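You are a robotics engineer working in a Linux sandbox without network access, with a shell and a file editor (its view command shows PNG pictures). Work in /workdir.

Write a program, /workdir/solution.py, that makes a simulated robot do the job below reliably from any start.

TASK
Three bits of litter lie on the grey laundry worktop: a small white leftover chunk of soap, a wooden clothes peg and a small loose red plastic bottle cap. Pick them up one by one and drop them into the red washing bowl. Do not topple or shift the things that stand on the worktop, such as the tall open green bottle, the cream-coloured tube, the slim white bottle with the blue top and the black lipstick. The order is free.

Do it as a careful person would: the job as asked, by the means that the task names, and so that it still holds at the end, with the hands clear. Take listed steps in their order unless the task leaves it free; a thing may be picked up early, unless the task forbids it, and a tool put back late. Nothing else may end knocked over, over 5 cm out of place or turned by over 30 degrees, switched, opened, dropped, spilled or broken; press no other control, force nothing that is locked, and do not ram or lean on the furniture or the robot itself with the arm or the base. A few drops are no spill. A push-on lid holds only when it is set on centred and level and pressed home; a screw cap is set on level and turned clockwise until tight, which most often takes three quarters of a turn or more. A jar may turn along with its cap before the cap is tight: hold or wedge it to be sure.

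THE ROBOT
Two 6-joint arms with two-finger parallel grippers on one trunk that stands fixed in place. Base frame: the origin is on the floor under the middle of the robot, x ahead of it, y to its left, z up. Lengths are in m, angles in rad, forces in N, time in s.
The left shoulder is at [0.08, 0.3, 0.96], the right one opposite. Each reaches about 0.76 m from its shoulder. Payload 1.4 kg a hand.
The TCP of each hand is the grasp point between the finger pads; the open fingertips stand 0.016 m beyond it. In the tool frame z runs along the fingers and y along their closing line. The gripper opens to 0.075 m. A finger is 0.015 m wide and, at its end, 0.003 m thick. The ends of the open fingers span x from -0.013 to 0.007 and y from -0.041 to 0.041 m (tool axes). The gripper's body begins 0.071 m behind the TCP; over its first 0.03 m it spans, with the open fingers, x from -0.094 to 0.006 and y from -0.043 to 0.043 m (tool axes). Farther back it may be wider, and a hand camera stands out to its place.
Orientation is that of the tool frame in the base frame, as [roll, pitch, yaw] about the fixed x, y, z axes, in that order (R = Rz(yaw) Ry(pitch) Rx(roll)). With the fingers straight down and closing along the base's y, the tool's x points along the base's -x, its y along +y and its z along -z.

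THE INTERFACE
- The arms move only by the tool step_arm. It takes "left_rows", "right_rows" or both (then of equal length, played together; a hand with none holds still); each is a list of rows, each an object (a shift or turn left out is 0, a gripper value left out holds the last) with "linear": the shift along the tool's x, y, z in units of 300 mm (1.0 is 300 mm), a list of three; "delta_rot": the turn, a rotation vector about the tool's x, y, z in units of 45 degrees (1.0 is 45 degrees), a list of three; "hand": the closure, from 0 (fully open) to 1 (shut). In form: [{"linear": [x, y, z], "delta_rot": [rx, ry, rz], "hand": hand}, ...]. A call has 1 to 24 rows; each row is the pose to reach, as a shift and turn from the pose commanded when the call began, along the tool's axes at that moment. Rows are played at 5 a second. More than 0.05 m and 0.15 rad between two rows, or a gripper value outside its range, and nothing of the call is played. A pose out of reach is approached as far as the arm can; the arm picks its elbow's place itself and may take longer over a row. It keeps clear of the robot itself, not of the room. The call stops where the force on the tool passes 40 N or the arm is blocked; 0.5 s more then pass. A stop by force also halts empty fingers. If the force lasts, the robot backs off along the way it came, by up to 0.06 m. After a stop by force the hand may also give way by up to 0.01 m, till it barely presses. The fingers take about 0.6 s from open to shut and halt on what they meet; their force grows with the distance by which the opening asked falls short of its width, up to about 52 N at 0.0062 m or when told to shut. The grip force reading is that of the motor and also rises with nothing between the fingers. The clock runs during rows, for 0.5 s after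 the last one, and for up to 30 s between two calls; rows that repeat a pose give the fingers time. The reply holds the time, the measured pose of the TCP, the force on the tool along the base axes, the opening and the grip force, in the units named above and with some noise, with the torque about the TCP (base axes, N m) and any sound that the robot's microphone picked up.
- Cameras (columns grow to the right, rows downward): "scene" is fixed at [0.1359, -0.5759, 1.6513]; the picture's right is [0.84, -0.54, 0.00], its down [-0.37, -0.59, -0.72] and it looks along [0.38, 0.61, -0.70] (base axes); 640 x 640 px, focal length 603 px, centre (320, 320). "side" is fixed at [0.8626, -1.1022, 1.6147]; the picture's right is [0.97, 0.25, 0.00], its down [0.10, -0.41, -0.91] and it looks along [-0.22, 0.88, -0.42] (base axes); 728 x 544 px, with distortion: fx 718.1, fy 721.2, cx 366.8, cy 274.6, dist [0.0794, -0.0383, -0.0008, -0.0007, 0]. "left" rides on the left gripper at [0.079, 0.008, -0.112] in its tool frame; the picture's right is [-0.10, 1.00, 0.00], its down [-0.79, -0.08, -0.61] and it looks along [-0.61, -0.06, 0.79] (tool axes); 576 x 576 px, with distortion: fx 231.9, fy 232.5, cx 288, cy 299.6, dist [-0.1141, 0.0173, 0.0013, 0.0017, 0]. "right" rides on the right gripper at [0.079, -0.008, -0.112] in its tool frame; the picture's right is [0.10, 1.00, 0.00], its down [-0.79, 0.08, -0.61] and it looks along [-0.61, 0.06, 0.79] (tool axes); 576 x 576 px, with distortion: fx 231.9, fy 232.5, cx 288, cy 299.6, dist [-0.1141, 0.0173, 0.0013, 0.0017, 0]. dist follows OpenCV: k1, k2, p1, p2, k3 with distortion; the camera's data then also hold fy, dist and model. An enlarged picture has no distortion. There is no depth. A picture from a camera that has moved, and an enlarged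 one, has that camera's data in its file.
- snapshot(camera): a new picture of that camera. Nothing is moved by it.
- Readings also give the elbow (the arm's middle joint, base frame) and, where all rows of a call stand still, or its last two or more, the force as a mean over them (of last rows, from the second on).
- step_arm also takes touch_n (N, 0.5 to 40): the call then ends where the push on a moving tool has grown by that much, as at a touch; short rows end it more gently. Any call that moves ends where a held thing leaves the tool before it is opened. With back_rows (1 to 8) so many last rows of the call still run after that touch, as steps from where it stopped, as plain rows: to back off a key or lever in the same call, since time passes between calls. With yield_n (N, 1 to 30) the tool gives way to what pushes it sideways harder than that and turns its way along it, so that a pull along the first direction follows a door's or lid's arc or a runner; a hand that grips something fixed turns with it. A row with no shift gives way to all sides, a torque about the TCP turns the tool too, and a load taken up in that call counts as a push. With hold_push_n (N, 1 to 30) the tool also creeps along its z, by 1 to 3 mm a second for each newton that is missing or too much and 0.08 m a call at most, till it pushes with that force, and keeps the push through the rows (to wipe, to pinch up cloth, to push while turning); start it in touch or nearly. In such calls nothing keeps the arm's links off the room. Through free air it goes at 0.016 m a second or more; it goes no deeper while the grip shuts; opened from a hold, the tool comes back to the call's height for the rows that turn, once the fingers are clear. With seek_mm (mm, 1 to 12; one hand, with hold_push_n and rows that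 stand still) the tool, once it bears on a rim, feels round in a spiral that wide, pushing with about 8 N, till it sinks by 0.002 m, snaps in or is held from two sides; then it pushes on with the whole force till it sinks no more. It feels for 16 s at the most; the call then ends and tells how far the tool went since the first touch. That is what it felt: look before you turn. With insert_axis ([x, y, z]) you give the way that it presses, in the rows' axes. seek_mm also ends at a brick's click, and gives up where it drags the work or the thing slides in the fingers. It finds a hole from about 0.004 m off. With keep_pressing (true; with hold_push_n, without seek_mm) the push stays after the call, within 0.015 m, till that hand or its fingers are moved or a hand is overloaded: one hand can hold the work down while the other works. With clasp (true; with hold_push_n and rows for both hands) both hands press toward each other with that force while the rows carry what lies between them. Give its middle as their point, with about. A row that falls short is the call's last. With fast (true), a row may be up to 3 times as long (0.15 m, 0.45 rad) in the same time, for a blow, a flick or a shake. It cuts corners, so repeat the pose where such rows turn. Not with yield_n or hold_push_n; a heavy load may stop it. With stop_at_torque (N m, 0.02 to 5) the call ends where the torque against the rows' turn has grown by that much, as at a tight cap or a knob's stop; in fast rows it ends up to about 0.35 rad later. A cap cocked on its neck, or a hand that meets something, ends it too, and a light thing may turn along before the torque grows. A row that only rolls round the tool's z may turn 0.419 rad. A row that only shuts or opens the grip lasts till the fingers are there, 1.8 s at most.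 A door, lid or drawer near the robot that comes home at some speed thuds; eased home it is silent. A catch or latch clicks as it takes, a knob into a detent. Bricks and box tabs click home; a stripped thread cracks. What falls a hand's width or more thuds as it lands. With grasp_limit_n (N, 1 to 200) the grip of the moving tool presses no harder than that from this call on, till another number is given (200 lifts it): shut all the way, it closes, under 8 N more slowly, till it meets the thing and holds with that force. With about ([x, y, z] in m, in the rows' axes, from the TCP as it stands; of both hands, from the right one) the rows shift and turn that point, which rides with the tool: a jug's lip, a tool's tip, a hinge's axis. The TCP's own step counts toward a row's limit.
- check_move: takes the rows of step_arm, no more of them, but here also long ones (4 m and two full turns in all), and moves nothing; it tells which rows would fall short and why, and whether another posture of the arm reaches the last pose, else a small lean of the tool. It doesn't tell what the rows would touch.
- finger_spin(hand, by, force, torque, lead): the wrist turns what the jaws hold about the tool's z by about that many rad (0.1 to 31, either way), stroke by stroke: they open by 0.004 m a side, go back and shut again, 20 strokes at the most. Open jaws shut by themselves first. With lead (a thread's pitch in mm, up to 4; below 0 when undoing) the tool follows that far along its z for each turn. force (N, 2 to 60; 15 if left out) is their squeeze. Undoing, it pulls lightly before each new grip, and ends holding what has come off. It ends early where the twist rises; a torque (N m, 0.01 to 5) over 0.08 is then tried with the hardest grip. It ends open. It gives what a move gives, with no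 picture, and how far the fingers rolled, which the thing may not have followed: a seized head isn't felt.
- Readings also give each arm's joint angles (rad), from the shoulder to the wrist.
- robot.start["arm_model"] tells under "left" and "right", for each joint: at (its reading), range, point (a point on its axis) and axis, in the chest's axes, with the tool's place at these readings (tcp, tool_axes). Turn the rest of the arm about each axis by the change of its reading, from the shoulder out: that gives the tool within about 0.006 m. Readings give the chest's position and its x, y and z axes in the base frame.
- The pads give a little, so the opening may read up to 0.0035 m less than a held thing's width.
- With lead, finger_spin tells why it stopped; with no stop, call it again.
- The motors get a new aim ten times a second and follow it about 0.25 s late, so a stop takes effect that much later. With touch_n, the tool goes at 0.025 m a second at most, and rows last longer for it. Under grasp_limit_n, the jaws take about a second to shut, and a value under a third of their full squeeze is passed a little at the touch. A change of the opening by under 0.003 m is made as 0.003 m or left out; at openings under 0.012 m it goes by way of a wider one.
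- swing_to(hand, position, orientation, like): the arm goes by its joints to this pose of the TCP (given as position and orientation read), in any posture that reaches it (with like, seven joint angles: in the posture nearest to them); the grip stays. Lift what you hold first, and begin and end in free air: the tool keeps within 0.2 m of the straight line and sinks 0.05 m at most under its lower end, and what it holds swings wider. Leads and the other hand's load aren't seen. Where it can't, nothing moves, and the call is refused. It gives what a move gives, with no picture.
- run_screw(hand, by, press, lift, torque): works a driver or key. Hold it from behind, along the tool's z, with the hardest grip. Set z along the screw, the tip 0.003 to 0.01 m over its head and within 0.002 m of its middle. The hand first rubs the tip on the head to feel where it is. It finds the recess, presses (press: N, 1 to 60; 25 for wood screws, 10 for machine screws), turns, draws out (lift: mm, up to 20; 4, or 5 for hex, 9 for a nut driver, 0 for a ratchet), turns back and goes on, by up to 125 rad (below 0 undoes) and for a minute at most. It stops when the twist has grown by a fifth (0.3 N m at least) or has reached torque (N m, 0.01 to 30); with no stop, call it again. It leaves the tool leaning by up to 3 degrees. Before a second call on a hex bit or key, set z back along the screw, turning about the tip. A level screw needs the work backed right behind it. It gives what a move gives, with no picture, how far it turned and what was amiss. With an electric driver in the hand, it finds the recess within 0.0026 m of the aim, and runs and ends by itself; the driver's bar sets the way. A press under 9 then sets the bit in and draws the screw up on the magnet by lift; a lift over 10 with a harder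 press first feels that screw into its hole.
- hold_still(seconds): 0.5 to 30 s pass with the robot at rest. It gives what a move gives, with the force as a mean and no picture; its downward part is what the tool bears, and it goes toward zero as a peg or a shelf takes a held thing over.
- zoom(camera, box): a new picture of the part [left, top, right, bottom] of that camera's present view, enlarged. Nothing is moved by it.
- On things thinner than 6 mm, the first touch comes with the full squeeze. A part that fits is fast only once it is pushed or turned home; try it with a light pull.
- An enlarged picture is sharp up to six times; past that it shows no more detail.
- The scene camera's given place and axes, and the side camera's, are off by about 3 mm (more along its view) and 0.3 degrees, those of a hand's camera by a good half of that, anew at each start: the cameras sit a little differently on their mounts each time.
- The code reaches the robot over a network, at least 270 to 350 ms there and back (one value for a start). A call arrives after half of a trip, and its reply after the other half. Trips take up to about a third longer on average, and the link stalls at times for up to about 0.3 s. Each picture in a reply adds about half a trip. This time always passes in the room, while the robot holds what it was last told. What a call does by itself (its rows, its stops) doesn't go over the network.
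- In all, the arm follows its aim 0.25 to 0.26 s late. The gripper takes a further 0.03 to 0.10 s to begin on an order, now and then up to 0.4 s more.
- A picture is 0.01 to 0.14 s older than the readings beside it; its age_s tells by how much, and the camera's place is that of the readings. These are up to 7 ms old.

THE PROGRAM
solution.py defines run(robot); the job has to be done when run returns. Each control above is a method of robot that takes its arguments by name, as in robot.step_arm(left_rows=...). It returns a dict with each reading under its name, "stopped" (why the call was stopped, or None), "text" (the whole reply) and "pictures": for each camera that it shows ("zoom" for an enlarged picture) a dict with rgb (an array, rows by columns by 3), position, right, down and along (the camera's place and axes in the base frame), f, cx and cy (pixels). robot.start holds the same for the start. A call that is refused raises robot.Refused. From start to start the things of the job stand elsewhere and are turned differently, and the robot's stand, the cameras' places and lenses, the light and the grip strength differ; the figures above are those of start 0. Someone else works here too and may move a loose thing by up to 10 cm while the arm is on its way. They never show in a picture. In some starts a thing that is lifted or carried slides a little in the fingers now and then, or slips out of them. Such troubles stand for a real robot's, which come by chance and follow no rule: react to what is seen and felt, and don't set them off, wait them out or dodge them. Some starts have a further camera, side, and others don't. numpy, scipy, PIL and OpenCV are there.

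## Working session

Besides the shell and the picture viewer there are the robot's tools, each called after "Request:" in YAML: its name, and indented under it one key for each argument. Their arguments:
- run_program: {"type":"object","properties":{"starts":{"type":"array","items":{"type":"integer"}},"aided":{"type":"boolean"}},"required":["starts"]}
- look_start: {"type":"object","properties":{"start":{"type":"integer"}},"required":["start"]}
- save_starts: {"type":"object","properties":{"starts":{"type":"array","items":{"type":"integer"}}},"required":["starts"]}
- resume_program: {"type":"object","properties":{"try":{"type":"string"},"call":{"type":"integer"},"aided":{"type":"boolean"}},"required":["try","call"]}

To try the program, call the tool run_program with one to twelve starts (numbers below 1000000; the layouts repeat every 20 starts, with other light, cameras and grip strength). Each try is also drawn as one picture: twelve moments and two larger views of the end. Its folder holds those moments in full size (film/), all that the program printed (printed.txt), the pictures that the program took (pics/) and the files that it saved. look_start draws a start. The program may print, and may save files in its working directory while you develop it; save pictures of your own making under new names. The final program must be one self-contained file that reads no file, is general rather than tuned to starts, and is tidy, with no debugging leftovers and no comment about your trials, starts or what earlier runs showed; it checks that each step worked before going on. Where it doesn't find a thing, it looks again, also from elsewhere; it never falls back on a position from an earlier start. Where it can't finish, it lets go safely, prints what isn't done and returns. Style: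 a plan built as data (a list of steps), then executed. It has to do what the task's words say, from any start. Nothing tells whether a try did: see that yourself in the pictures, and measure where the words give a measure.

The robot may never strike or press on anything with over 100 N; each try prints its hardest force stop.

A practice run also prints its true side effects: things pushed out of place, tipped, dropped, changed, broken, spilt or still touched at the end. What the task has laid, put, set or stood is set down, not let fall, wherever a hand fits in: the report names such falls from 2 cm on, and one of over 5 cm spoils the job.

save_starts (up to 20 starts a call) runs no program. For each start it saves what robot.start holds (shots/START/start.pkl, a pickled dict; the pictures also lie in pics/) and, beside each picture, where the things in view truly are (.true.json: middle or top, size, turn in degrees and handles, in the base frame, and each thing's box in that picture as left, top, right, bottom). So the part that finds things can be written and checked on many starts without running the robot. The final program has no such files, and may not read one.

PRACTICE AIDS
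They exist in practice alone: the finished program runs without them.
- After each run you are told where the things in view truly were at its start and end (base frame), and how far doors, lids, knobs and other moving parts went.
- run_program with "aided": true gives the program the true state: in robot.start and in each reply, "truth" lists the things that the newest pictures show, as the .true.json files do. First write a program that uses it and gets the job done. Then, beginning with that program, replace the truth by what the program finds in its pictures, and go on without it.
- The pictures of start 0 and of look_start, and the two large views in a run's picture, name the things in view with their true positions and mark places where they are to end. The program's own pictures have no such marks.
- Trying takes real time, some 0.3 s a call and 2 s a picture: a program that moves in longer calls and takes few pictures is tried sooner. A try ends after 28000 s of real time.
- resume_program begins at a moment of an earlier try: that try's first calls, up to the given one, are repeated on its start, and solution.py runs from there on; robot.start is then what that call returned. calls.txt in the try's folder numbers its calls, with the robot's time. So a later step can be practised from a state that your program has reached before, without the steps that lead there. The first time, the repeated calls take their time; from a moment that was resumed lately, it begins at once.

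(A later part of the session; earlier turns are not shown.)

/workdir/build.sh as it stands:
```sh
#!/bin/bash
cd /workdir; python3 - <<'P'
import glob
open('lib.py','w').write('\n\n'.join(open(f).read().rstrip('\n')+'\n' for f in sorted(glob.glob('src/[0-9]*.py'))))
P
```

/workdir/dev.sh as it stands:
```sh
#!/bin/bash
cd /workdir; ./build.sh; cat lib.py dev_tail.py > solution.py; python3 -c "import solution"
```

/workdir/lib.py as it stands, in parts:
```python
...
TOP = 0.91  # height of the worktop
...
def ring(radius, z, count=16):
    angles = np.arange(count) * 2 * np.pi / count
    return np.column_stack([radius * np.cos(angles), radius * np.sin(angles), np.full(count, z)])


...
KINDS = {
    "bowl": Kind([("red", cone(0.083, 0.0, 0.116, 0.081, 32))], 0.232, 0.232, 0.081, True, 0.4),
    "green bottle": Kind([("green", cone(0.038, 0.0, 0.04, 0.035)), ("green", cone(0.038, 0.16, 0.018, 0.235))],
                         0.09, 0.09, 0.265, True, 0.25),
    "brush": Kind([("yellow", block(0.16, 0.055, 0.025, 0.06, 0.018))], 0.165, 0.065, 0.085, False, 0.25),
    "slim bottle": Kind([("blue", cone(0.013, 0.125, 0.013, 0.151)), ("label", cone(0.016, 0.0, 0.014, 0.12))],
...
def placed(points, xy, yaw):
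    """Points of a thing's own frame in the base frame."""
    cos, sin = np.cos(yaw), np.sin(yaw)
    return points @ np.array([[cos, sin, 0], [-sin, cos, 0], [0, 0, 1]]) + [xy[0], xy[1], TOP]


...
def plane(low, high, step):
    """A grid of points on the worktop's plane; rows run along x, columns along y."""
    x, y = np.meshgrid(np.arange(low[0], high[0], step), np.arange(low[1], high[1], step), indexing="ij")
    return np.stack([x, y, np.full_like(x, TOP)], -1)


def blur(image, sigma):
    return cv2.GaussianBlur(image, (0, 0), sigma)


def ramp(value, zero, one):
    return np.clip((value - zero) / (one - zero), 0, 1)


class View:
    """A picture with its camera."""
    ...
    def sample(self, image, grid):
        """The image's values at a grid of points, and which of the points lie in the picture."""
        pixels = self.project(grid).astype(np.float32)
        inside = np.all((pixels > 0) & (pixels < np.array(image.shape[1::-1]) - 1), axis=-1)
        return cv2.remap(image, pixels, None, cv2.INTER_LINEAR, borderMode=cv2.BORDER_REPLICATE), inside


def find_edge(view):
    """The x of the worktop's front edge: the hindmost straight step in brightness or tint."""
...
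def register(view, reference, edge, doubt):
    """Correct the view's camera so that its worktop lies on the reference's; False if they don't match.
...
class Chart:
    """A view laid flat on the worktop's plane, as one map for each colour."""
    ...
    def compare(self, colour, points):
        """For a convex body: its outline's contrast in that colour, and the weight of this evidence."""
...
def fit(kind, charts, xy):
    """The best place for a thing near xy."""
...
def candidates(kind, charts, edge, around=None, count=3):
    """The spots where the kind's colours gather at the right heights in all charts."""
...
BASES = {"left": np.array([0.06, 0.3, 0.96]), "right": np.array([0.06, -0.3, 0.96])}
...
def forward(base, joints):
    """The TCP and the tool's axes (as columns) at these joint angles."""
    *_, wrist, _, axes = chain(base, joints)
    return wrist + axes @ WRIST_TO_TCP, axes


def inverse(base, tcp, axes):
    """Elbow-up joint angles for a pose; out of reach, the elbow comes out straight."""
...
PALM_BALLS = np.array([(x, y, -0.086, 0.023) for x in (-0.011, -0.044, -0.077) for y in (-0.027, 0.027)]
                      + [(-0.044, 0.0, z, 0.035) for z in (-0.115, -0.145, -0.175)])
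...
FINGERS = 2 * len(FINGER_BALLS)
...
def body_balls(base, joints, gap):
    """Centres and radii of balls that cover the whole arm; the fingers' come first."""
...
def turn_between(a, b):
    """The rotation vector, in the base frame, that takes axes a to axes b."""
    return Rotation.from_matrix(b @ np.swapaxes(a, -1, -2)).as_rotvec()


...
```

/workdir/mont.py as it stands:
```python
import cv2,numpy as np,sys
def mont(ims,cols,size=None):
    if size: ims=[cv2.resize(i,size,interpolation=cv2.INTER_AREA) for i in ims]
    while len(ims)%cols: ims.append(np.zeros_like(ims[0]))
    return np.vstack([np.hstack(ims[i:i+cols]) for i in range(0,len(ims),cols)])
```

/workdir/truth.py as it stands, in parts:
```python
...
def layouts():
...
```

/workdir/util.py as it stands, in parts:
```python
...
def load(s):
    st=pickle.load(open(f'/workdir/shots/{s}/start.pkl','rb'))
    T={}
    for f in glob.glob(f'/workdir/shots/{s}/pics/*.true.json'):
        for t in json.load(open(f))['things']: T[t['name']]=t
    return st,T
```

```bash
cd /workdir; ./dev.sh; cat > t_err.py <<'P'
import sys,glob,json,pickle,os
from lib import *
np.set_printoptions(precision=1,suppress=True,linewidth=220,floatmode='fixed',sign=' ')
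def pic(f):
    c=json.load(open(f[:-4]+'.json')); c['rgb']=cv2.imread(f)[...,::-1]; return c
MOUNT={}
def collect(run):
    cache=f'/tmp/err_{os.path.basename(run)}.pkl'
    if os.path.exists(cache): return pickle.load(open(cache,'rb'))
    fs=sorted(f for f in glob.glob(run+'/pics/*.png')); 
    ref=View(pic([f for f in fs if 'scene' in f][1])); edge=find_edge(ref); out=[]
    for f in fs:
        side='left' if 'left' in f else 'right' if 'right' in f else None
        if not side or '/000_' in f: continue
        v=View(pic(f)); s=1 if side=='left' else -1
        M=Rotation.from_matrix(np.column_stack([[-0.1*s,1,0],[-0.79,-0.08*s,-0.61],[-0.61,-0.06*s,0.79]])).as_matrix(); m=np.array([0.079,0.008*s,-0.112])
        R=v.axes@M.T; p=v.position-R@m
        if register(v,ref,edge,(0.06,0.012)):
            R2=v.axes@M.T; p2=v.position-R2@m; out.append((side,os.path.basename(f),p,R,p2,R2))
    pickle.dump(out,open(cache,'wb')); return out
if __name__=='__main__':
  for run in sys.argv[1:]:
    print(run)
    for side,f,p,R,p2,R2 in sorted(collect(run),key=lambda o:o[0]):
        q=inverse(BASES[side],p,R); q2=inverse(BASES[side],p2,R2); w=turn_between(R,R2)
        print(f[:5],'q',' '.join('%5.2f'%x for x in q),'| dp',1000*(p2-p),'rot',np.degrees(w),'tool',np.degrees(w@R),'| dq',np.degrees(q2-q))
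P
python3 t_err.py runs/008_start1 runs/008_start2 runs/008_start4 runs/008_start8
```

```text
runs/008_start1
011_l q -0.27  0.35  0.46  1.70  0.07 -0.10 | dp [-2.9 -5.5  9.4] rot [-1.0 -4.8 -2.1] tool [ 1.4 -4.9  1.6] | dq [-0.8 -6.4  9.2 -7.8 -0.5  1.3]
021_l q -0.15  0.77  0.49  1.42  0.01 -0.02 | dp [-3.2 -1.8  5.5] rot [-0.7 -4.9 -2.0] tool [ 1.0 -5.0  1.8] | dq [ -0.1  -8.5  14.6 -11.2  -0.9   1.7]
025_l q -0.16  0.78  0.61  1.19  0.01 -0.02 | dp [-3.1 -1.6  8.1] rot [-0.5 -4.9 -2.0] tool [ 0.9 -5.0  1.8] | dq [ -0.1  -7.3  12.4 -10.1  -0.8   1.7]
036_l q -0.17  0.99  0.27  1.34  0.01 -0.03 | dp [-8.2 -1.9  6.3] rot [-0.6 -5.1 -2.2] tool [ 1.0 -5.2  1.9] | dq [ -0.2 -13.0  24.3 -16.4  -0.9   1.8]
016_r q  0.27  0.35  0.47  1.69 -0.06  0.10 | dp [  1.7  -8.2 -11.5] rot [-2.0  4.7 -0.6] tool [ 1.4  5.0 -0.2] | dq [-0.9  6.9 -9.9  8.1 -0.4 -0.7]
053_r q  0.30  0.74  0.47  1.47  0.44 -0.82 | dp [ -1.2 -10.4 -11.0] rot [-2.7  4.8 -0.5] tool [-2.8  4.2  2.2] | dq [ -0.7  10.2 -17.9  13.4  -1.0  -0.8]
057_r q  0.34  0.79  0.55  1.35  0.44 -0.80 | dp [ -0.6 -11.0 -10.5] rot [-2.8  4.7 -0.4] tool [-2.7  4.3  2.2] | dq [ -0.8   8.5 -14.7  11.9  -0.9  -0.9]
065_r q  0.38  0.86  0.44  1.34  0.42 -0.73 | dp [ -1.7 -12.1 -12.2] rot [-3.1  4.6 -0.5] tool [-2.4  4.5  2.1] | dq [ -0.8  10.8 -19.7  14.6  -0.9  -0.8]
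081_r q  0.41  0.26  1.35  0.77 -0.43  0.53 | dp [  4.0  -9.7 -13.0] rot [-2.7  4.5 -0.6] tool [ 3.1  3.6 -2.2] | dq [-1.1  4.1 -4.7  5.4 -0.2 -1.0]
085_r q  0.38  0.38  1.32  0.70 -0.44  0.53 | dp [  2.8  -6.2 -12.6] rot [-2.6  4.6 -0.3] tool [ 2.9  3.6 -2.4] | dq [-0.6  4.3 -5.5  6.1 -0.3 -0.8]
094_r q  0.33  0.48  1.19  0.72 -0.41  0.49 | dp [  2.4  -6.2 -14.4] rot [-2.2  4.9 -0.5] tool [ 2.9  4.0 -2.2] | dq [-0.6  4.7 -6.3  6.7 -0.4 -0.5]
112_r q  0.27  0.69  0.54  1.43  0.47 -0.98 | dp [ -0.5  -9.8 -11.4] rot [-2.5  4.9 -0.5] tool [-3.4  3.7  2.4] | dq [ -0.7   8.6 -14.6  11.7  -0.9  -0.7]
116_r q  0.33  0.78  0.56  1.34  0.47 -0.94 | dp [ -0.6 -11.0 -10.9] rot [-2.8  4.7 -0.4] tool [-3.2  3.8  2.3] | dq [ -0.8   8.3 -14.3  11.8  -0.9  -0.9]
122_r q  0.37  0.87  0.38  1.38  0.44 -0.89 | dp [ -3.8 -10.8 -13.4] rot [-3.1  4.7 -0.4] tool [-3.2  4.1  2.1] | dq [ -0.6  12.0 -22.0  15.9  -1.0  -0.8]
runs/008_start2
011_l q -0.27  0.36  0.44  1.71  0.07 -0.10 | dp [ 5.3 -6.4 -0.9] rot [ 4.1 -0.4 -3.4] tool [-1.4  0.2  5.2] | dq [-2.1  3.3 -4.9  2.1  2.5  3.4]
021_l q -0.08  0.49  0.89  1.26  0.01 -0.16 | dp [ 4.2 -6.7 -1.4] rot [ 3.7  0.2 -3.8] tool [-1.4  0.2  5.1] | dq [-1.9  1.9 -2.7  1.2  2.3  3.5]
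025_l q -0.08  0.54  0.94  1.16  0.02 -0.16 | dp [ 3.9 -7.8 -1.0] rot [ 3.6  0.2 -3.9] tool [-1.3  0.2  5.2] | dq [-1.9  1.8 -2.7  1.3  2.2  3.4]
033_l q -0.08  0.65  0.82  1.17  0.01 -0.16 | dp [ 3.7 -8.4 -1.4] rot [ 3.7  0.2 -4.0] tool [-1.4  0.2  5.3] | dq [-1.9  2.0 -3.1  1.6  2.3  3.5]
038_l q -0.25  0.98  0.38  0.72 -0.04 -0.06 | dp [ 1.6 -7.7 -2.8] rot [ 5.0 -0.2 -1.1] tool [-1.6  1.1  4.8] | dq [ -1.6   5.1 -10.1   6.1   2.9   4.0]
048_l q -0.16  0.42  0.97  1.34 -0.18  0.26 | dp [ 7.2 -7.9 -1.7] rot [ 3.4 -0.9 -4.1] tool [-1.4  1.0  5.1] | dq [-2.1  2.3 -3.1  1.1  2.4  3.2]
052_l q -0.16  0.46  1.03  1.23 -0.18  0.27 | dp [ 6.9 -8.0 -1.4] rot [ 3.4 -0.9 -4.0] tool [-1.4  1.0  5.0] | dq [-2.0  2.2 -3.1  1.2  2.4  3.2]
060_l q -0.18  0.55  0.97  1.23 -0.17  0.24 | dp [ 6.7 -8.4 -1.8] rot [ 3.3 -0.9 -4.1] tool [-1.4  0.9  5.1] | dq [-2.0  2.3 -3.4  1.3  2.4  3.4]
065_l q -0.25  1.02  0.28  0.86 -0.04 -0.07 | dp [ 2.0 -8.3 -3.4] rot [ 4.8 -0.6 -1.5] tool [-1.4  0.7  4.8] | dq [ -1.6   8.2 -15.9   8.6   2.7   3.9]
076_l q -0.50  0.88  0.35  1.47 -0.69  0.85 | dp [  5.9 -12.7  -4.5] rot [ 2.2 -3.5 -3.0] tool [-0.5  2.3  4.5] | dq [ -1.8  10.5 -20.1   9.8   2.8   3.3]
080_l q -0.55  0.90  0.44  1.33 -0.69  0.82 | dp [  5.9 -12.5  -4.8] rot [ 2.1 -3.7 -2.9] tool [-0.6  2.3  4.6] | dq [ -1.7   6.5 -12.1   5.7   2.8   3.5]
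091_l q -0.37  0.88  0.35  1.39 -0.65  0.81 | dp [  5.9 -12.4  -3.7] rot [ 2.9 -3.1 -2.8] tool [-0.5  2.2  4.6] | dq [ -1.9   8.3 -15.9   7.7   2.9   3.3]
095_l q -0.41  0.93  0.40  1.30 -0.66  0.81 | dp [  5.8 -12.5  -3.9] rot [ 2.7 -3.2 -2.8] tool [-0.5  2.2  4.6] | dq [ -1.8   7.1 -13.4   6.6   2.8   3.4]
101_l q -0.44  1.07  0.10  1.43 -0.63  0.77 | dp [  3.4 -14.8  -4.4] rot [ 2.8 -3.3 -3.1] tool [-0.3  2.2  4.8] | dq [-2.1  3.3 -5.5  2.6  2.8  3.5]
105_l q -0.25  1.00  0.37  0.80 -0.05 -0.07 | dp [  1.3 -12.3  -4.6] rot [ 4.7 -0.6 -1.9] tool [-1.2  0.7  4.9] | dq [-1.9  4.3 -7.7  4.2  2.7  3.8]
016_r q  0.27  0.36  0.45  1.70 -0.07  0.10 | dp [  1.8  -8.1 -10.2] rot [-3.7  2.9  1.4] tool [ 1.8  3.4 -3.1] | dq [-0.3  3.8 -4.6  4.3 -1.4 -3.0]
runs/008_start4
011_l q -0.26  0.35  0.47  1.70  0.06 -0.09 | dp [-5.1 -7.1 12.0] rot [ 0.2 -5.3 -2.7] tool [ 0.8 -5.2  2.8] | dq [-1.7 -6.5  8.5 -7.2  0.6  1.9]
021_l q -0.05  0.64  0.69  1.47 -0.21  0.36 | dp [-1.3 -3.5  7.8] rot [ 0.5 -5.8 -2.9] tool [-1.5 -4.9  4.1] | dq [-0.6 -7.0 10.4 -8.7 -0.2  2.4]
025_l q -0.08  0.73  0.66  1.39 -0.20  0.35 | dp [-2.2 -4.2  8.6] rot [ 0.3 -5.8 -2.9] tool [-1.4 -4.8  4.1] | dq [-0.6 -7.4 11.5 -9.4 -0.2  2.5]
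032_l q -0.10  0.88  0.42  1.47 -0.19  0.32 | dp [-4.8 -4.3  7.2] rot [ 0.2 -5.7 -3.0] tool [-1.2 -4.9  4.1] | dq [ -0.7 -10.2  17.5 -12.5  -0.2   2.5]
037_l q -0.29  1.07  0.31  0.66 -0.00 -0.05 | dp [-20.2  -0.3  13.0] rot [ 0.4 -4.6 -1.4] tool [ 0.7 -4.3  2.1] | dq [ -0.7 -12.9  24.5 -15.9   0.0   1.9]
048_l q -0.17  0.70  0.61  1.52 -0.51  0.81 | dp [-1.5 -5.4  7.9] rot [-0.5 -6.7 -2.6] tool [-3.2 -3.3  5.6] | dq [-0.8 -7.5 11.7 -9.8  0.0  2.2]
052_l q -0.21  0.68  0.78  1.35 -0.50  0.79 | dp [-0.5 -6.3  9.2] rot [-0.7 -6.7 -2.6] tool [-3.1 -3.4  5.6] | dq [-0.9 -6.3  9.4 -8.8  0.1  2.1]
057_l q -0.26  0.79  0.61  1.40 -0.48  0.72 | dp [-2.0 -6.8  8.4] rot [-0.9 -6.6 -2.7] tool [-3.0 -3.5  5.5] | dq [ -1.0  -7.5  12.0 -10.2   0.2   2.1]
016_r q  0.27  0.35  0.46  1.70 -0.06  0.10 | dp [ 1.9  1.0  2.1] rot [-0.6 -1.2 -2.6] tool [ 2.2 -1.1  1.6] | dq [ 1.0 -0.2  0.2 -0.7 -2.9  2.4]
074_r q  0.40  0.17  1.49  0.86 -0.40  0.49 | dp [ 2.0  0.8  5.0] rot [-0.3 -1.9 -2.3] tool [ 1.4 -1.9  1.9] | dq [ 0.8 -0.2 -0.1 -0.4 -2.7  2.2]
078_r q  0.33  0.22  1.54  0.66 -0.29  0.34 | dp [ 0.5  2.9  5.1] rot [-0.1 -1.6 -2.3] tool [ 1.5 -1.6  1.7] | dq [ 1.1 -0.4  0.0 -0.4 -2.7  2.3]
085_r q  0.28  0.35  1.42  0.68 -0.25  0.29 | dp [ 0.3  3.2  4.0] rot [-0.3 -1.4 -2.3] tool [ 1.7 -1.4  1.6] | dq [ 1.1 -0.4  0.1 -0.4 -2.7  2.2]
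runs/008_start8
011_l q -0.27  0.36  0.44  1.71  0.06 -0.10 | dp [ 1.5 -2.9 -4.3] rot [ 0.2  0.4 -0.5] tool [ 0.2  0.4  0.5] | dq [-0.3  0.2  0.8 -0.5 -0.1  0.2]
021_l q -0.25  0.62  0.67  1.37 -0.13  0.23 | dp [ 0.8 -3.0 -3.3] rot [ 0.1  0.4 -0.5] tool [ 0.3  0.4  0.4] | dq [-0.3  0.9 -0.8  0.3 -0.0  0.2]
025_l q -0.26  0.69  0.69  1.27 -0.13  0.23 | dp [ 0.9 -2.9 -3.1] rot [ 0.2  0.4 -0.5] tool [ 0.3  0.4  0.4] | dq [-0.3  1.0 -1.1  0.5 -0.1  0.2]
035_l q -0.27  0.80  0.54  1.31 -0.11  0.21 | dp [ 1.0 -3.7 -3.0] rot [ 0.3  0.4 -0.6] tool [ 0.2  0.5  0.5] | dq [-0.4  1.4 -2.0  1.0  0.1  0.2]
040_l q -0.41  0.98  0.42  0.54 -0.01 -0.00 | dp [ 0.7 -1.6 -4.1] rot [ 1.3  0.6 -0.1] tool [-0.3  1.0  0.9] | dq [-0.3  2.0 -3.6  2.7  0.5  0.8]
016_r q  0.27  0.35  0.46  1.70 -0.06  0.10 | dp [-1.1 -1.7  2.5] rot [-1.8 -0.9  0.7] tool [ 1.2 -0.6 -1.7] | dq [ 0.6 -0.6  0.5 -0.3 -1.6 -1.2]
052_r q  0.34  0.53  0.96  1.02  0.35 -0.39 | dp [ 0.9 -3.2  1.0] rot [-1.8 -1.6  0.4] tool [ 1.6  0.4 -1.9] | dq [ 0.3 -0.7  0.8 -0.5 -1.8 -1.5]
056_r q  0.37  0.59  1.01  0.83  0.37 -0.35 | dp [ 1.2 -3.8  1.3] rot [-1.9 -1.7  0.3] tool [ 1.6  0.4 -1.9] | dq [ 0.2 -0.7  0.7 -0.3 -1.7 -1.7]
067_r q  0.40  0.73  0.82  0.88  0.35 -0.31 | dp [ 0.9 -3.3  0.1] rot [-1.9 -1.6  0.4] tool [ 1.5  0.4 -2.0] | dq [ 0.3 -0.6  0.9 -0.4 -1.7 -1.7]
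073_r q  0.43  1.02  0.38  0.55  0.03  0.03 | dp [-2.0 -0.9  0.1] rot [-2.4 -0.9 -0.1] tool [ 1.0  0.2 -2.3] | dq [ 0.5 -0.9  1.5 -0.4 -1.5 -2.1]
084_r q  0.44  0.28  1.45  0.60 -0.48  0.28 | dp [-1.8 -3.2  3.4] rot [-2.1 -0.5  0.3] tool [ 1.1 -0.7 -1.8] | dq [ 0.4 -0.6  0.5 -0.3 -1.5 -1.7]
088_r q  0.41  0.40  1.40  0.53 -0.47  0.26 | dp [-2.5 -1.0  3.4] rot [-2.1 -0.5  0.6] tool [ 0.9 -0.7 -1.9] | dq [ 0.6 -0.7  0.6 -0.4 -1.4 -1.7]
094_r q  0.35  0.53  1.22  0.57 -0.41  0.20 | dp [-2.4 -1.4  0.2] rot [-2.2 -0.0  0.5] tool [ 1.0 -0.3 -2.0] | dq [ 0.5 -0.3  0.7 -0.3 -1.4 -1.7]
105_r q  0.44  0.27  1.47  0.61 -0.48  0.28 | dp [-1.7 -3.1  3.5] rot [-2.1 -0.5  0.3] tool [ 1.1 -0.7 -1.8] | dq [ 0.4 -0.6  0.4 -0.2 -1.5 -1.7]
109_r q  0.40  0.38  1.43  0.50 -0.42  0.27 | dp [-2.5 -1.1  3.4] rot [-2.1 -0.5  0.5] tool [ 0.8 -0.7 -1.9] | dq [ 0.6 -0.7  0.6 -0.3 -1.4 -1.7]
117_r q  0.34  0.52  1.25  0.56 -0.37  0.23 | dp [-2.1 -2.2  1.4] rot [-2.1 -0.2  0.5] tool [ 1.0 -0.4 -1.9] | dq [ 0.4 -0.4  0.6 -0.3 -1.3 -1.7]
121_r q  0.42  1.02  0.35  0.60  0.02  0.03 | dp [-2.2 -0.9 -0.8] rot [-2.3 -0.9  0.0] tool [ 1.0  0.2 -2.2] | dq [ 0.5 -1.2  2.2 -0.9 -1.4 -2.1]
```

```bash
cd /workdir; for s in 4 8; do echo == $s; grep -E 'see2|SETBACK|TRUTH (bowl|peg|soap).*moved|!!|^\[[0-9]+\] (carry|release)' runs/009_start$s/debug.txt | cut -c1-250 | awk '!a[substr($0,6)]++' | head -32; done
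```

```text
== 4
[6]    see2 e0.468 gree(788,339,0|0.35) brus(556,598,93|0.45) slim(612,-180,0|0.43) tube(606,-259,83|0.55) lips(589,384,0|0.73) cap(570,226,0|0.74) peg(534,108,114|0.46) soap(536,-194,74|0.65)
[30] carry cap t67 left tcp [701.0, 97.0, 1001.0] lean 68 gap 34.7 
[31] release cap t71 left tcp [700.0, 96.0, 1001.0] lean 68 gap 62.6 
[34]    see2 e0.468 gree(788,339,0|0.35) brus(556,598,93|0.45) slim(612,-180,0|0.43) tube(606,-259,81|0.55) lips(589,384,0|0.73) peg(533,110,114|0.46) soap(536,-194,74|0.65)
[45]       TRUTH peg [533.0, 113.0, 951.0] -64.0 0 moved 36
[49]       TRUTH peg [705.0, 92.0, 1001.0] -19.0 32 moved 180
[52] carry peg t110 left tcp [696.0, 92.0, 1009.0] lean 68 gap 11.2 
[53]       TRUTH peg [691.0, 67.0, 920.0] 9.0 90 moved 86
[53] release peg t113 left tcp [697.0, 91.0, 1007.0] lean 68 gap 38.1 
[56]    see2 e0.468 gree(788,339,0|0.35) brus(556,598,93|0.45) slim(612,-180,0|0.43) tube(606,-259,83|0.55) lips(589,384,0|0.73) peg(701,72,7|0.37) soap(536,-195,74|0.65)
[56] SETBACK the peg lies on the worktop
[58]    see2 e0.468 gree(788,339,0|0.35) brus(556,598,93|0.45) slim(612,-180,0|0.43) tube(606,-259,83|0.55) lips(589,384,0|0.73) peg(701,72,7|0.36) soap(536,-194,74|0.65)
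[69]       TRUTH soap [531.0, -195.0, 941.0] -101.0 2 moved 23
[73]       TRUTH soap [671.0, 75.0, 1048.0] -65.0 33 moved 322
[74]       TRUTH soap [697.0, 71.0, 1016.0] -62.0 34 moved 41
[77] carry soap t152 right tcp [690.0, 66.0, 1022.0] lean 79 gap 61.6 
[78]       TRUTH soap [749.0, 107.0, 922.0] -32.0 0 moved 113
[78]       TRUTH peg [694.0, 70.0, 920.0] 14.0 90 moved 4
[78] release soap t156 right tcp [693.0, 68.0, 1028.0] lean 80 gap 74.5 
[82]    see2 e0.468 gree(788,339,0|0.35) brus(556,598,93|0.45) slim(612,-180,0|0.43) tube(606,-259,83|0.55) lips(589,384,0|0.73) peg(701,76,14|0.36) soap(745,112,135|0.52)
[82] SETBACK the soap lies on the worktop
[84] SETBACK neither hand has room to take the peg
[86] SETBACK neither hand has room to take the soap
[90]    see2 e0.468 gree(788,339,0|0.35) brus(556,598,93|0.45) slim(612,-180,0|0.43) tube(606,-259,85|0.55) lips(589,384,0|0.73) peg(701,76,14|0.37) soap(745,112,135|0.52)
[92]    see2 e0.468 gree(788,339,0|0.35) brus(556,598,93|0.45) slim(612,-180,0|0.43) tube(606,-259,83|0.56) lips(589,384,0|0.73) peg(701,76,14|0.36) soap(745,112,135|0.52)
[100]    see2 e0.468 gree(788,339,0|0.35) brus(556,598,93|0.45) slim(612,-180,0|0.43) tube(606,-259,83|0.55) lips(589,384,0|0.73) peg(701,76,14|0.37) soap(745,112,135|0.52)
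[100] SETBACK neither hand has room to take the peg
[102]    see2 e0.468 gree(788,339,0|0.35) brus(556,598,93|0.45) slim(612,-180,0|0.43) tube(606,-259,85|0.55) lips(589,384,0|0.73) peg(701,76,14|0.37) soap(745,112,135|0.52)
[102] SETBACK neither hand has room to take the soap
== 8
[6]    see2 e0.468 bowl(729,3,0|0.81) gree(773,207,0|0.49) brus(563,453,85|0.48) slim(719,-376,0|0.58) tube(593,-259,28|0.61) lips(592,304,0|0.73) cap(571,145,0|0.80) peg(574,-33,50|0.56) soap(607,-175,0|0.65)
[30] carry cap t68 left tcp [700.0, 21.0, 1022.0] lean 68 gap 34.7 
[31] release cap t72 left tcp [699.0, 20.0, 1019.0] lean 68 gap 61.5 
[35]    see2 e0.468 bowl(729,3,0|0.81) gree(773,207,0|0.49) brus(560,454,88|0.47) slim(719,-376,0|0.58) tube(592,-260,28|0.60) lips(592,304,0|0.73) peg(574,-33,50|0.56) soap(607,-175,0|0.65)
[47]       TRUTH peg [573.0, -33.0, 952.0] 50.0 1 moved 37
[51]       TRUTH peg [713.0, 6.0, 1011.0] 25.0 28 moved 157
[54] carry peg t114 right tcp [693.0, -8.0, 1012.0] lean 68 gap 11.6 
[55]       TRUTH peg [742.0, -42.0, 919.0] 28.0 180 moved 108
[55] release peg t118 right tcp [693.0, -7.0, 1013.0] lean 68 gap 38.4 
[59]    see2 e0.468 bowl(729,3,0|0.79) gree(773,207,0|0.49) brus(565,453,83|0.48) slim(719,-376,0|0.58) tube(593,-258,28|0.60) lips(592,304,0|0.73) soap(607,-175,0|0.65)
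[69]       TRUTH soap [605.0, -168.0, 919.0] 1.0 0 moved 4
[70]       TRUTH soap [602.0, -169.0, 937.0] 1.0 2 moved 18
[74]       TRUTH soap [710.0, -4.0, 1007.0] 28.0 17 moved 209
[77]       TRUTH soap [710.0, -3.0, 1004.0] 28.0 17 moved 3
[77] carry soap t158 right tcp [692.0, -17.0, 1015.0] lean 67 gap 40.8 
[78]       TRUTH soap [720.0, -31.0, 922.0] 27.0 180 moved 87
[78]       TRUTH peg [759.0, -46.0, 919.0] 40.0 180 moved 17
[78] release soap t162 right tcp [691.0, -18.0, 1013.0] lean 67 gap 68.7 
[82]    see2 e0.468 bowl(729,0,0|0.76) gree(773,207,0|0.49) brus(565,453,83|0.48) slim(719,-376,0|0.58) tube(593,-259,28|0.60) lips(592,304,0|0.73) soap(871,-116,81|0.42)
[82] SETBACK the soap lies on the worktop
[84]    see2 e0.468 bowl(728,0,0|0.76) gree(773,207,0|0.49) brus(560,454,88|0.47) slim(719,-376,0|0.58) tube(592,-260,28|0.61) lips(592,304,0|0.73) soap(871,-116,81|0.42)
[84] SETBACK neither hand has room to take the soap
[88]    see2 e0.468 bowl(729,1,0|0.76) gree(773,207,0|0.49) brus(565,453,83|0.48) slim(719,-376,0|0.58) tube(593,-259,28|0.60) lips(592,304,0|0.73) soap(871,-116,81|0.42)
[90]    see2 e0.468 bowl(729,0,0|0.76) gree(773,207,0|0.49) brus(560,454,88|0.47) slim(719,-376,0|0.58) tube(593,-259,28|0.59) lips(592,304,0|0.73) soap(871,-116,81|0.42)
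[92]    see2 e0.468 bowl(729,1,0|0.76) gree(773,207,0|0.49) brus(560,454,88|0.47) slim(719,-376,0|0.58) tube(593,-258,28|0.60) lips(592,304,0|0.73) soap(871,-116,81|0.42)
[94]    see2 e0.468 bowl(729,0,0|0.76) gree(773,207,0|0.49) brus(560,454,88|0.47) slim(719,-376,0|0.58) tube(592,-260,29|0.60) lips(592,304,0|0.73) soap(871,-116,81|0.42)
```

```bash
cd /workdir; cat > t_one.py <<'P'
import sys,glob
from t_err import *
from mont import mont
def fixed(run,k=1):
    return [View(pic(sorted(glob.glob(f'{run}/pics/*_{c}.png'))[k])) for c in('scene','side')]
if __name__=='__main__':
  rows=[]
  for run,k,col in(('runs/009_start4',1,'red'),('runs/009_start8',-1,'white')):
    vs=fixed(run,k); e=find_edge(vs[0]); register(vs[1],vs[0],e,(0.008,0.006))
    ch=[Chart(v,e,([],[])) for v in vs]
    print([ (np.round(xy,3),round(fit(KINDS['bowl'],ch,xy).score,2)) for xy in candidates(KINDS['bowl'],ch,e)])
    ims=[cv2.resize(v.rgb[...,::-1].astype(np.uint8),(400,400),interpolation=cv2.INTER_AREA) for v in vs]
    for c in ch: ims.append(cv2.resize(cv2.cvtColor((c.colours[col]*255*(c.hidden==0)).astype(np.uint8)[::-1,::-1][:,175:625],cv2.COLOR_GRAY2BGR),(400,400)))
    rows+=ims
  cv2.imwrite('/tmp/m.png',mont(rows,4))
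P
python3 t_one.py
```

```text
[(array([ 0.7,  0.1]), np.float64(0.29))]
[(array([ 0.7,  0.0]), np.float64(0.76))]
```

View /tmp/m.png

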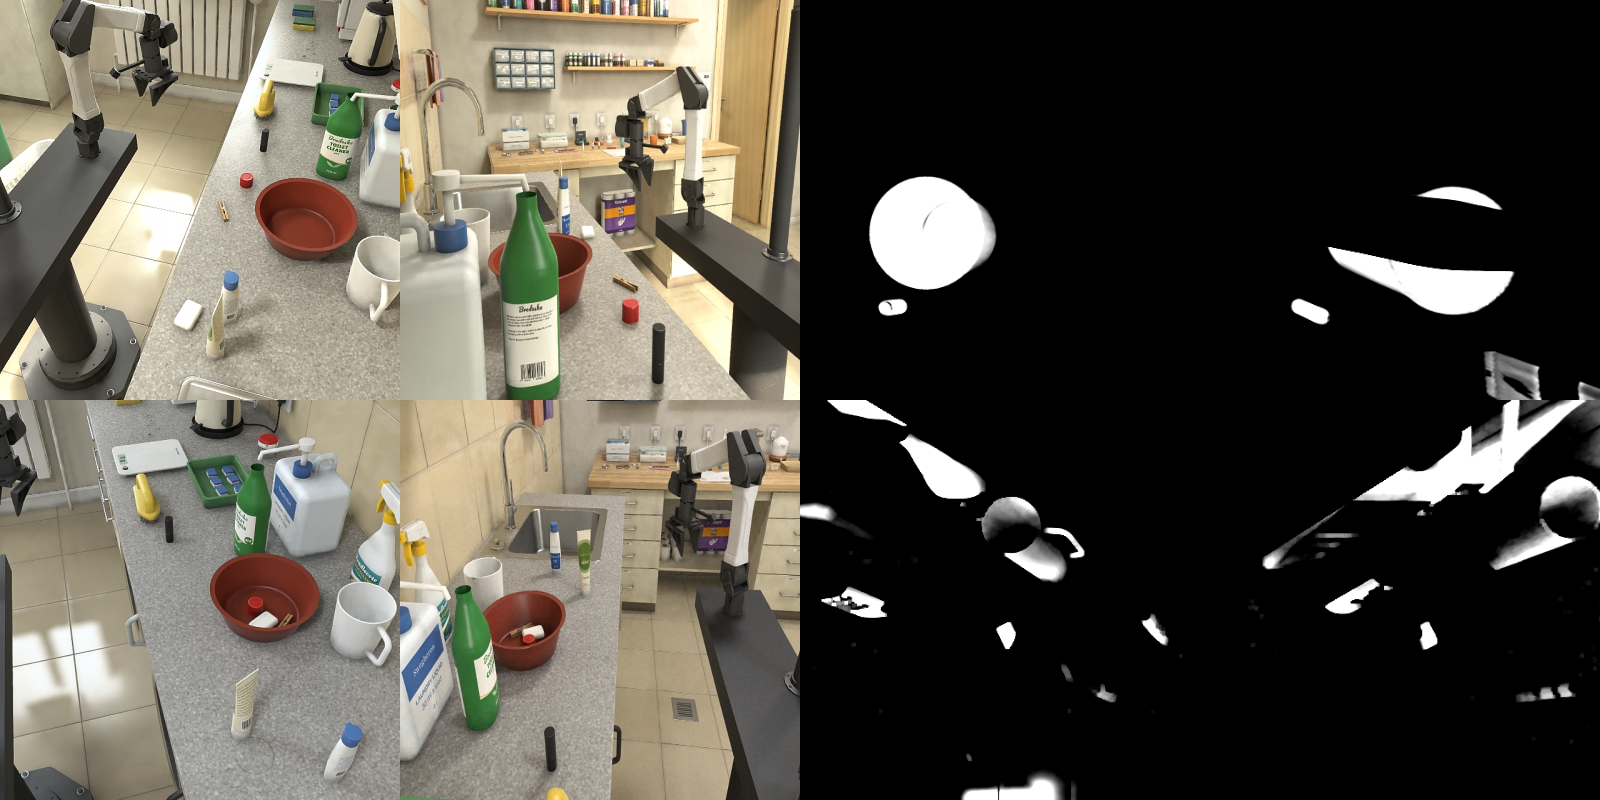

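```bash
cd /workdir; cat t_det.py t_balls.py | head -70; python3 - <<'P'
from t_one import *
np.set_printoptions(precision=3)
vs=fixed('runs/009_start4',1); e=find_edge(vs[0]); print(register(vs[1],vs[0],e,(0.008,0.006)), vs[0].position, vs[1].position)
ch=[Chart(v,e,([],[])) for v in vs]
K=KINDS['bowl']
for xy in candidates(K,ch,e): print(xy,fit(K,ch,xy))
print([c.compare('red',placed(K.parts[0][1],(0.73,0.087),0)) for c in ch])
P
```

```text
from lib import *; from truth import *; import sys,time
from t_balls import robot_balls_of
from multiprocessing import Pool
cv2.setNumThreads(1)
L=layouts()
cams=sys.argv[1].split(',')
def one(s):
    st=pickle.load(open(f'shots/{s}/start.pkl','rb')); T=L[s%20]; t0=time.time()
    vs=[View(st['pictures'][c]) for c in cams]; edge=find_edge(vs[0])
    balls=robot_balls_of(st) if 'robot_balls_of' in globals() else ([],[])
    f=find_things([Chart(v,edge,balls) for v in vs],edge); out={}
    for n,k in KINDS.items():
        t=T.get(NAMES[n])
        if n not in f: out[n]=(np.nan,0,0); continue
        if t is None: out[n]=(-1,0,f[n].score); continue
        out[n]=(np.linalg.norm(f[n].xy-t['centre'][:2])*1000,(np.degrees(f[n].yaw)-t['yaw']+90)%180-90,f[n].score)
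    return s,edge-(T['scrubbing brush']['centre'][0]-0.088),out,time.time()-t0
if __name__=='__main__':
    R=Pool(2).map(one,[int(a) for a in sys.argv[2:]] or starts())
    print('edge err',np.percentile([r[1] for r in R],[0,10,50,90,100]).round(3),'time',np.mean([r[3] for r in R]))
    for n in KINDS:
        A=np.array([r[2][n] for r in R]); good=A[:,0]<20
        print(n,'err',np.percentile(A[good,0],[50,90,100]).round(1),'yaw',np.percentile(np.abs(A[good,1]),[50,100]).round(0),'score',np.percentile(A[good,2],[0,10,50]).round(2),'bad',[(r[0],np.round(r[2][n][0]).item(),round(float(r[2][n][2]),2)) for r in R if not r[2][n][0]<20 or r[2][n][2]<KINDS[n].sure])
from lib import *; from util import *; from mont import *
def robot_balls_of(st,grow=0.02):
    B=[body_balls(h,inverse(h,np.array(st[h+'_position']),Rotation.from_euler('xyz',st[h+'_orientation']).as_matrix()),0.075) for h in BASES]
    return np.vstack([b[0] for b in B]),np.concatenate([b[1] for b in B])+grow
if __name__=='__main__':
  ims=[]
  for s,c in((0,'side'),(3,'scene'),(16,'scene'),(10,'scene')):
    st,T=load(s); v=View(st['pictures'][c]); im=st['pictures'][c]['rgb'][...,::-1].copy(); im=cv2.resize(im,None,fx=2,fy=2)
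    C,R=robot_balls_of(st,0)
    for p,r in zip(C,R):
        u=v.project(p)*2; cv2.circle(im,tuple(int(a) for a in u),int(2*r*v.focal[0]/((p-v.position)@v.axes[:,2])),(0,255,0),1)
    u=v.project(np.array(st['left_position' if s!=16 else 'right_position'])+[-0.03,0,0.15])*2
    ims.append(cv2.getRectSubPix(im,(600,560),tuple(float(a) for a in u)))
  cv2.imwrite('/tmp/a.png',mont(ims,2))
True [ 0.677 -0.619  1.689] [ 0.854  0.866  1.278]
[ 0.695  0.108] Place(xy=array([ 0.696,  0.101]), yaw=np.float64(0.0), score=np.float64(0.29365246327592204))
[(np.float64(0.9172063926447894), np.float64(1.00196514291149)), (np.float64(0.32264096922104146), np.float64(0.8921081261681527))]
```

```bash
cd /workdir; cat > t_peek.py <<'P'
from lib import *; from truth import *
np.set_printoptions(precision=2,suppress=True,linewidth=200)
L=layouts()
def mount(s): return np.array([0.079,0.008*s,-0.112]),Rotation.from_matrix(np.column_stack([[-0.1*s,1,0],[-0.79,-0.08*s,-0.61],[-0.61,-0.06*s,0.79]])).as_matrix()
floor=np.vstack([ring(r,0.012,n) for r,n in((0.075,14),(0.055,10),(0.03,6))])
def visible(side,q,bowl,gap=0.075):
    s=1 if side=='left' else -1; m,M=mount(s); p,R=forward(BASES[side],q); c=p+R@m; A=R@M
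    P=floor+[*bowl,TOP]; d=P[None]-c[:,None]; loc=d@A; ok=(loc[...,2]>0)&(np.abs(loc[...,0]/loc[...,2])<1.15)&(np.abs(loc[...,1]/loc[...,2])<1.15)
    t=(TOP+0.081-c[:,None,2])/d[...,2]; X=c[:,None]+t[...,None]*d; ok&=(np.linalg.norm(X[...,:2]-bowl,axis=-1)<0.106)&(c[:,None,2]>1.0)
    B,r=body_balls(BASES[side],q,gap); n=FINGERS+len(PALM_BALLS); B=B[:,:n]-c[:,None]; u=d/np.linalg.norm(d,axis=-1,keepdims=True)
    al=np.einsum('nbk,npk->npb',B,u); dist2=(B**2).sum(-1)[:,None]-al**2; ok&=~((al>0)&(dist2<(r[:n]+0.002)**2)).any(-1)
    return ok.mean(-1),c,p
if __name__=='__main__':
  rng=np.random.default_rng(0)
  lo=np.array([-0.5,-0.3,0.6,-1.0,-1.2,-1.8]); hi=np.array([0.5,1.2,1.8,1.55,1.2,1.8])
  for side in('left','right'):
    bowls=[np.array(L[l]['washing bowl']['centre'][:2]) for l in (0,1,9,14,19)]
    mean=(lo+hi)/2; sd=(hi-lo)/2
    for it in range(8):
        Q=np.clip(mean+sd*rng.normal(size=(3000,6)),lo,hi); V=[]
        for b in bowls:
            q=Q.copy(); q[:,0]+=np.arctan2(*(b-BASES[side][:2])[::-1]); v,c,p=visible(side,q,b); V.append(v)
        B,r=body_balls(BASES[side],q,0.075); low=np.where(B[...,0]>0.42,B[...,2]-r,2).min(-1)
        sc=np.mean(V,0)-5*np.maximum(1.11-low,0); o=np.argsort(-sc)[:60]; mean=Q[o].mean(0); sd=0.5*sd+0.5*Q[o].std(0)
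        if it in(0,7):
            for i in o[:3]: print(side,it,Q[i],np.array(V)[:,i],'cam',c[i],'tcp',p[i],'low',low[i].round(3))
P
python3 t_peek.py
```

```text
left 0 [-0.5   0.13  0.6   1.55  0.5   1.8 ] [0.87 0.73 0.77 0.77 0.73] cam [0.37 0.2  1.39] tcp [0.42 0.14 1.29] low 1.3
left 0 [ 0.18  0.76  0.6   0.5  -0.38 -1.8 ] [0.9  0.93 0.9  0.87 0.9 ] cam [0.58 0.14 1.2 ] tcp [0.71 0.17 1.15] low 1.082
left 0 [ 0.5  -0.14  1.46 -0.6  -1.06  1.8 ] [0.8  0.73 0.77 0.7  0.7 ] cam [0.38 0.4  1.46] tcp [0.43 0.28 1.44] low 1.346
left 7 [-0.09  0.62  0.6   0.82 -0.16  1.8 ] [0.97 1.   1.   0.93 1.  ] cam [0.62 0.23 1.22] tcp [0.67 0.12 1.16] low 1.11
left 7 [-0.12  0.65  0.6   0.73  0.08  1.8 ] [1.   1.   0.97 0.93 0.97] cam [0.61 0.23 1.24] tcp [0.68 0.14 1.17] low 1.112
left 7 [-0.12  0.58  0.6   0.74  0.03  1.8 ] [1.   1.   0.97 0.93 0.97] cam [0.6  0.23 1.27] tcp [0.67 0.13 1.2 ] low 1.145
right 0 [-0.5   0.43  0.6  -0.05  1.2  -1.8 ] [0.8  0.87 0.8  0.8  0.73] cam [ 0.56 -0.28  1.47] tcp [ 0.54 -0.15  1.44] low 1.314
right 0 [ 0.11  0.38  1.06  0.27 -0.24 -1.66] [0.87 0.7  0.93 0.83 0.63] cam [ 0.51 -0.13  1.24] tcp [ 0.59 -0.01  1.21] low 1.144
right 0 [-0.45  0.4   0.6   0.64  0.98  1.8 ] [0.8  0.7  0.83 0.77 0.7 ] cam [ 0.39 -0.16  1.36] tcp [ 0.51 -0.11  1.34] low 1.255
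right 7 [ 0.17  0.55  0.6   0.87  0.   -1.8 ] [1.   0.87 1.   0.97 0.8 ] cam [ 0.54 -0.06  1.26] tcp [0.56 0.06 1.19] low 1.144
right 7 [ 0.08  0.63  0.6   0.67 -0.01 -1.8 ] [1.   0.87 1.   0.97 0.77] cam [ 0.58 -0.09  1.25] tcp [0.62 0.02 1.19] low 1.133
right 7 [ 0.17  0.56  0.6   0.82 -0.08 -1.8 ] [0.97 0.87 1.   0.97 0.8 ] cam [ 0.53 -0.06  1.27] tcp [0.57 0.05 1.2 ] low 1.148
```

```bash
cd /workdir; cat > /tmp/c.py <<'P'
from t_one import *
ims=[]
for run,b in(('runs/006_start0',(.732,.064)),('runs/008_start1',(.78,.066)),('runs/008_start2',(.73,.119)),('runs/008_start3',(.73,.014)),('runs/008_start4',(.73,.09)),('runs/008_start6',(.73,.017)),('runs/009_start8',(.73,.004))):
    v=fixed(run,-1)[0]; g=plane((b[0]-.13,b[1]-.13),(b[0]+.13,b[1]+.13),.0012)+[0,0,.04]
    rgb,_=v.sample(v.rgb,g); l=np.log(blur(rgb,1.5)+8); red=l[...,0]-l[...,1]; ex=blur(rgb[...,0]-rgb[...,1],1.5); m=red>0.4
    f=lambda a,lo,hi: cv2.applyColorMap((ramp(a,lo,hi)*255).astype(np.uint8),cv2.COLORMAP_JET)
    ims.append(np.vstack([rgb[...,::-1].astype(np.uint8),f(red-np.median(red[m]),-.5,.5),f(ex/np.median(ex[m]),0,2)]))
cv2.imwrite('/tmp/m.png',np.hstack(ims))
P
PYTHONPATH=. python3 /tmp/c.py
```

```text
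Traceback (most recent call last):
  File "/tmp/c.py", line 1, in <module>
    from t_one import *
  File "/workdir/t_one.py", line 2, in <module>
    from t_err import *
  File "/workdir/t_err.py", line 2, in <module>
    from lib import *
  File "/workdir/lib.py", line 9, in <module>
    import cv2
ModuleNotFoundError: No module named 'cv2'
```

View /tmp/m.png

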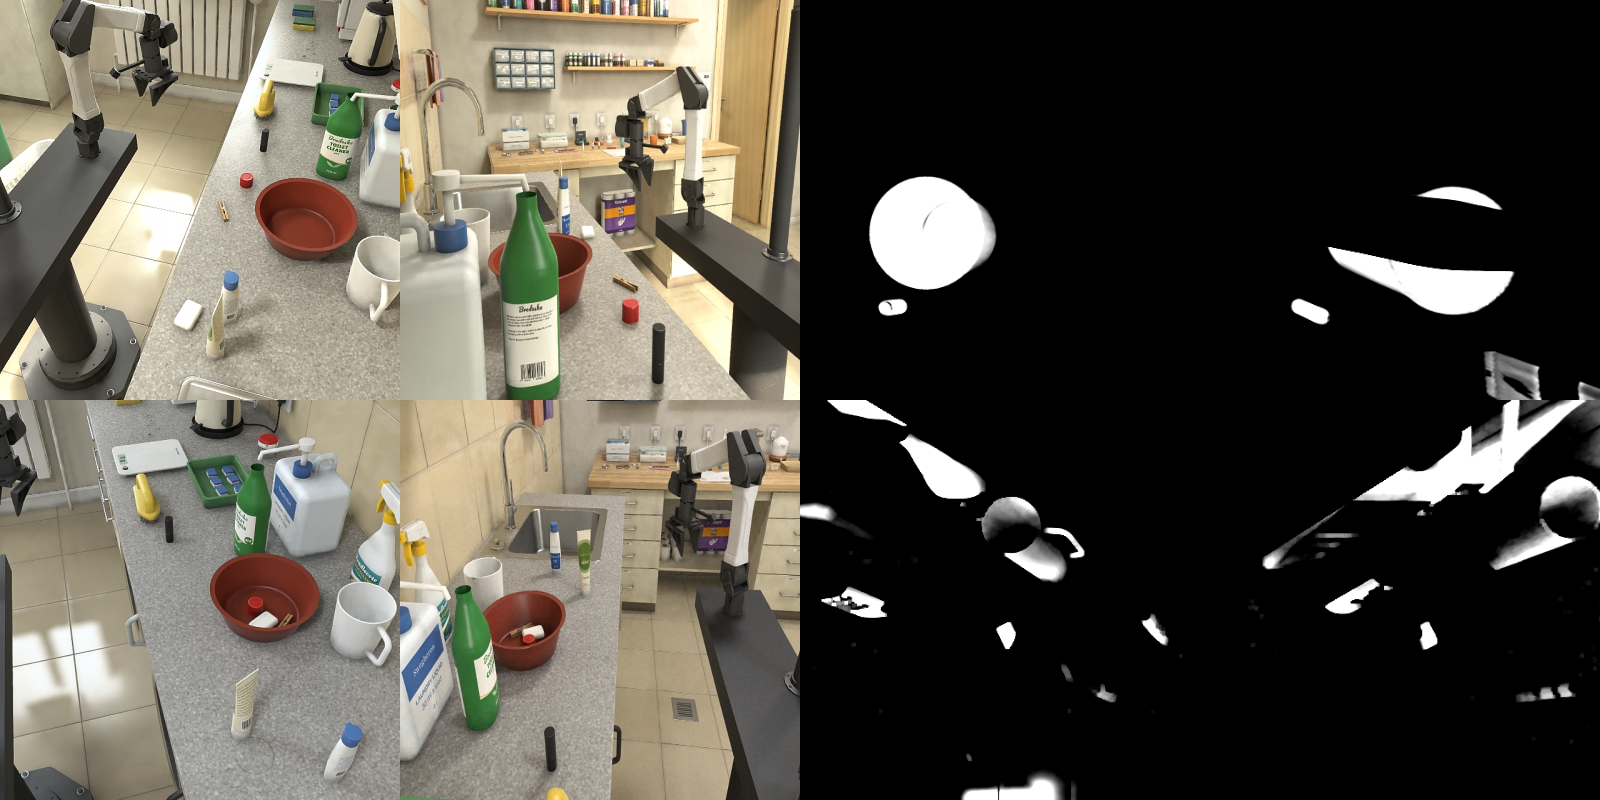

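```bash
cd /workdir; sed -i 's/ex=blur(rgb\[...,0\]-rgb\[...,1\],1.5)/ex=(l[...,0]-l[...,1])-(l[...,1]-l[...,2])/; s|f(ex/np.median(ex\[m\]),0,2)|f(ex-np.median(ex[m]),-.5,.5)|' /tmp/c.py; python3 - < /tmp/c.py && echo ok
```

```text
ok
```

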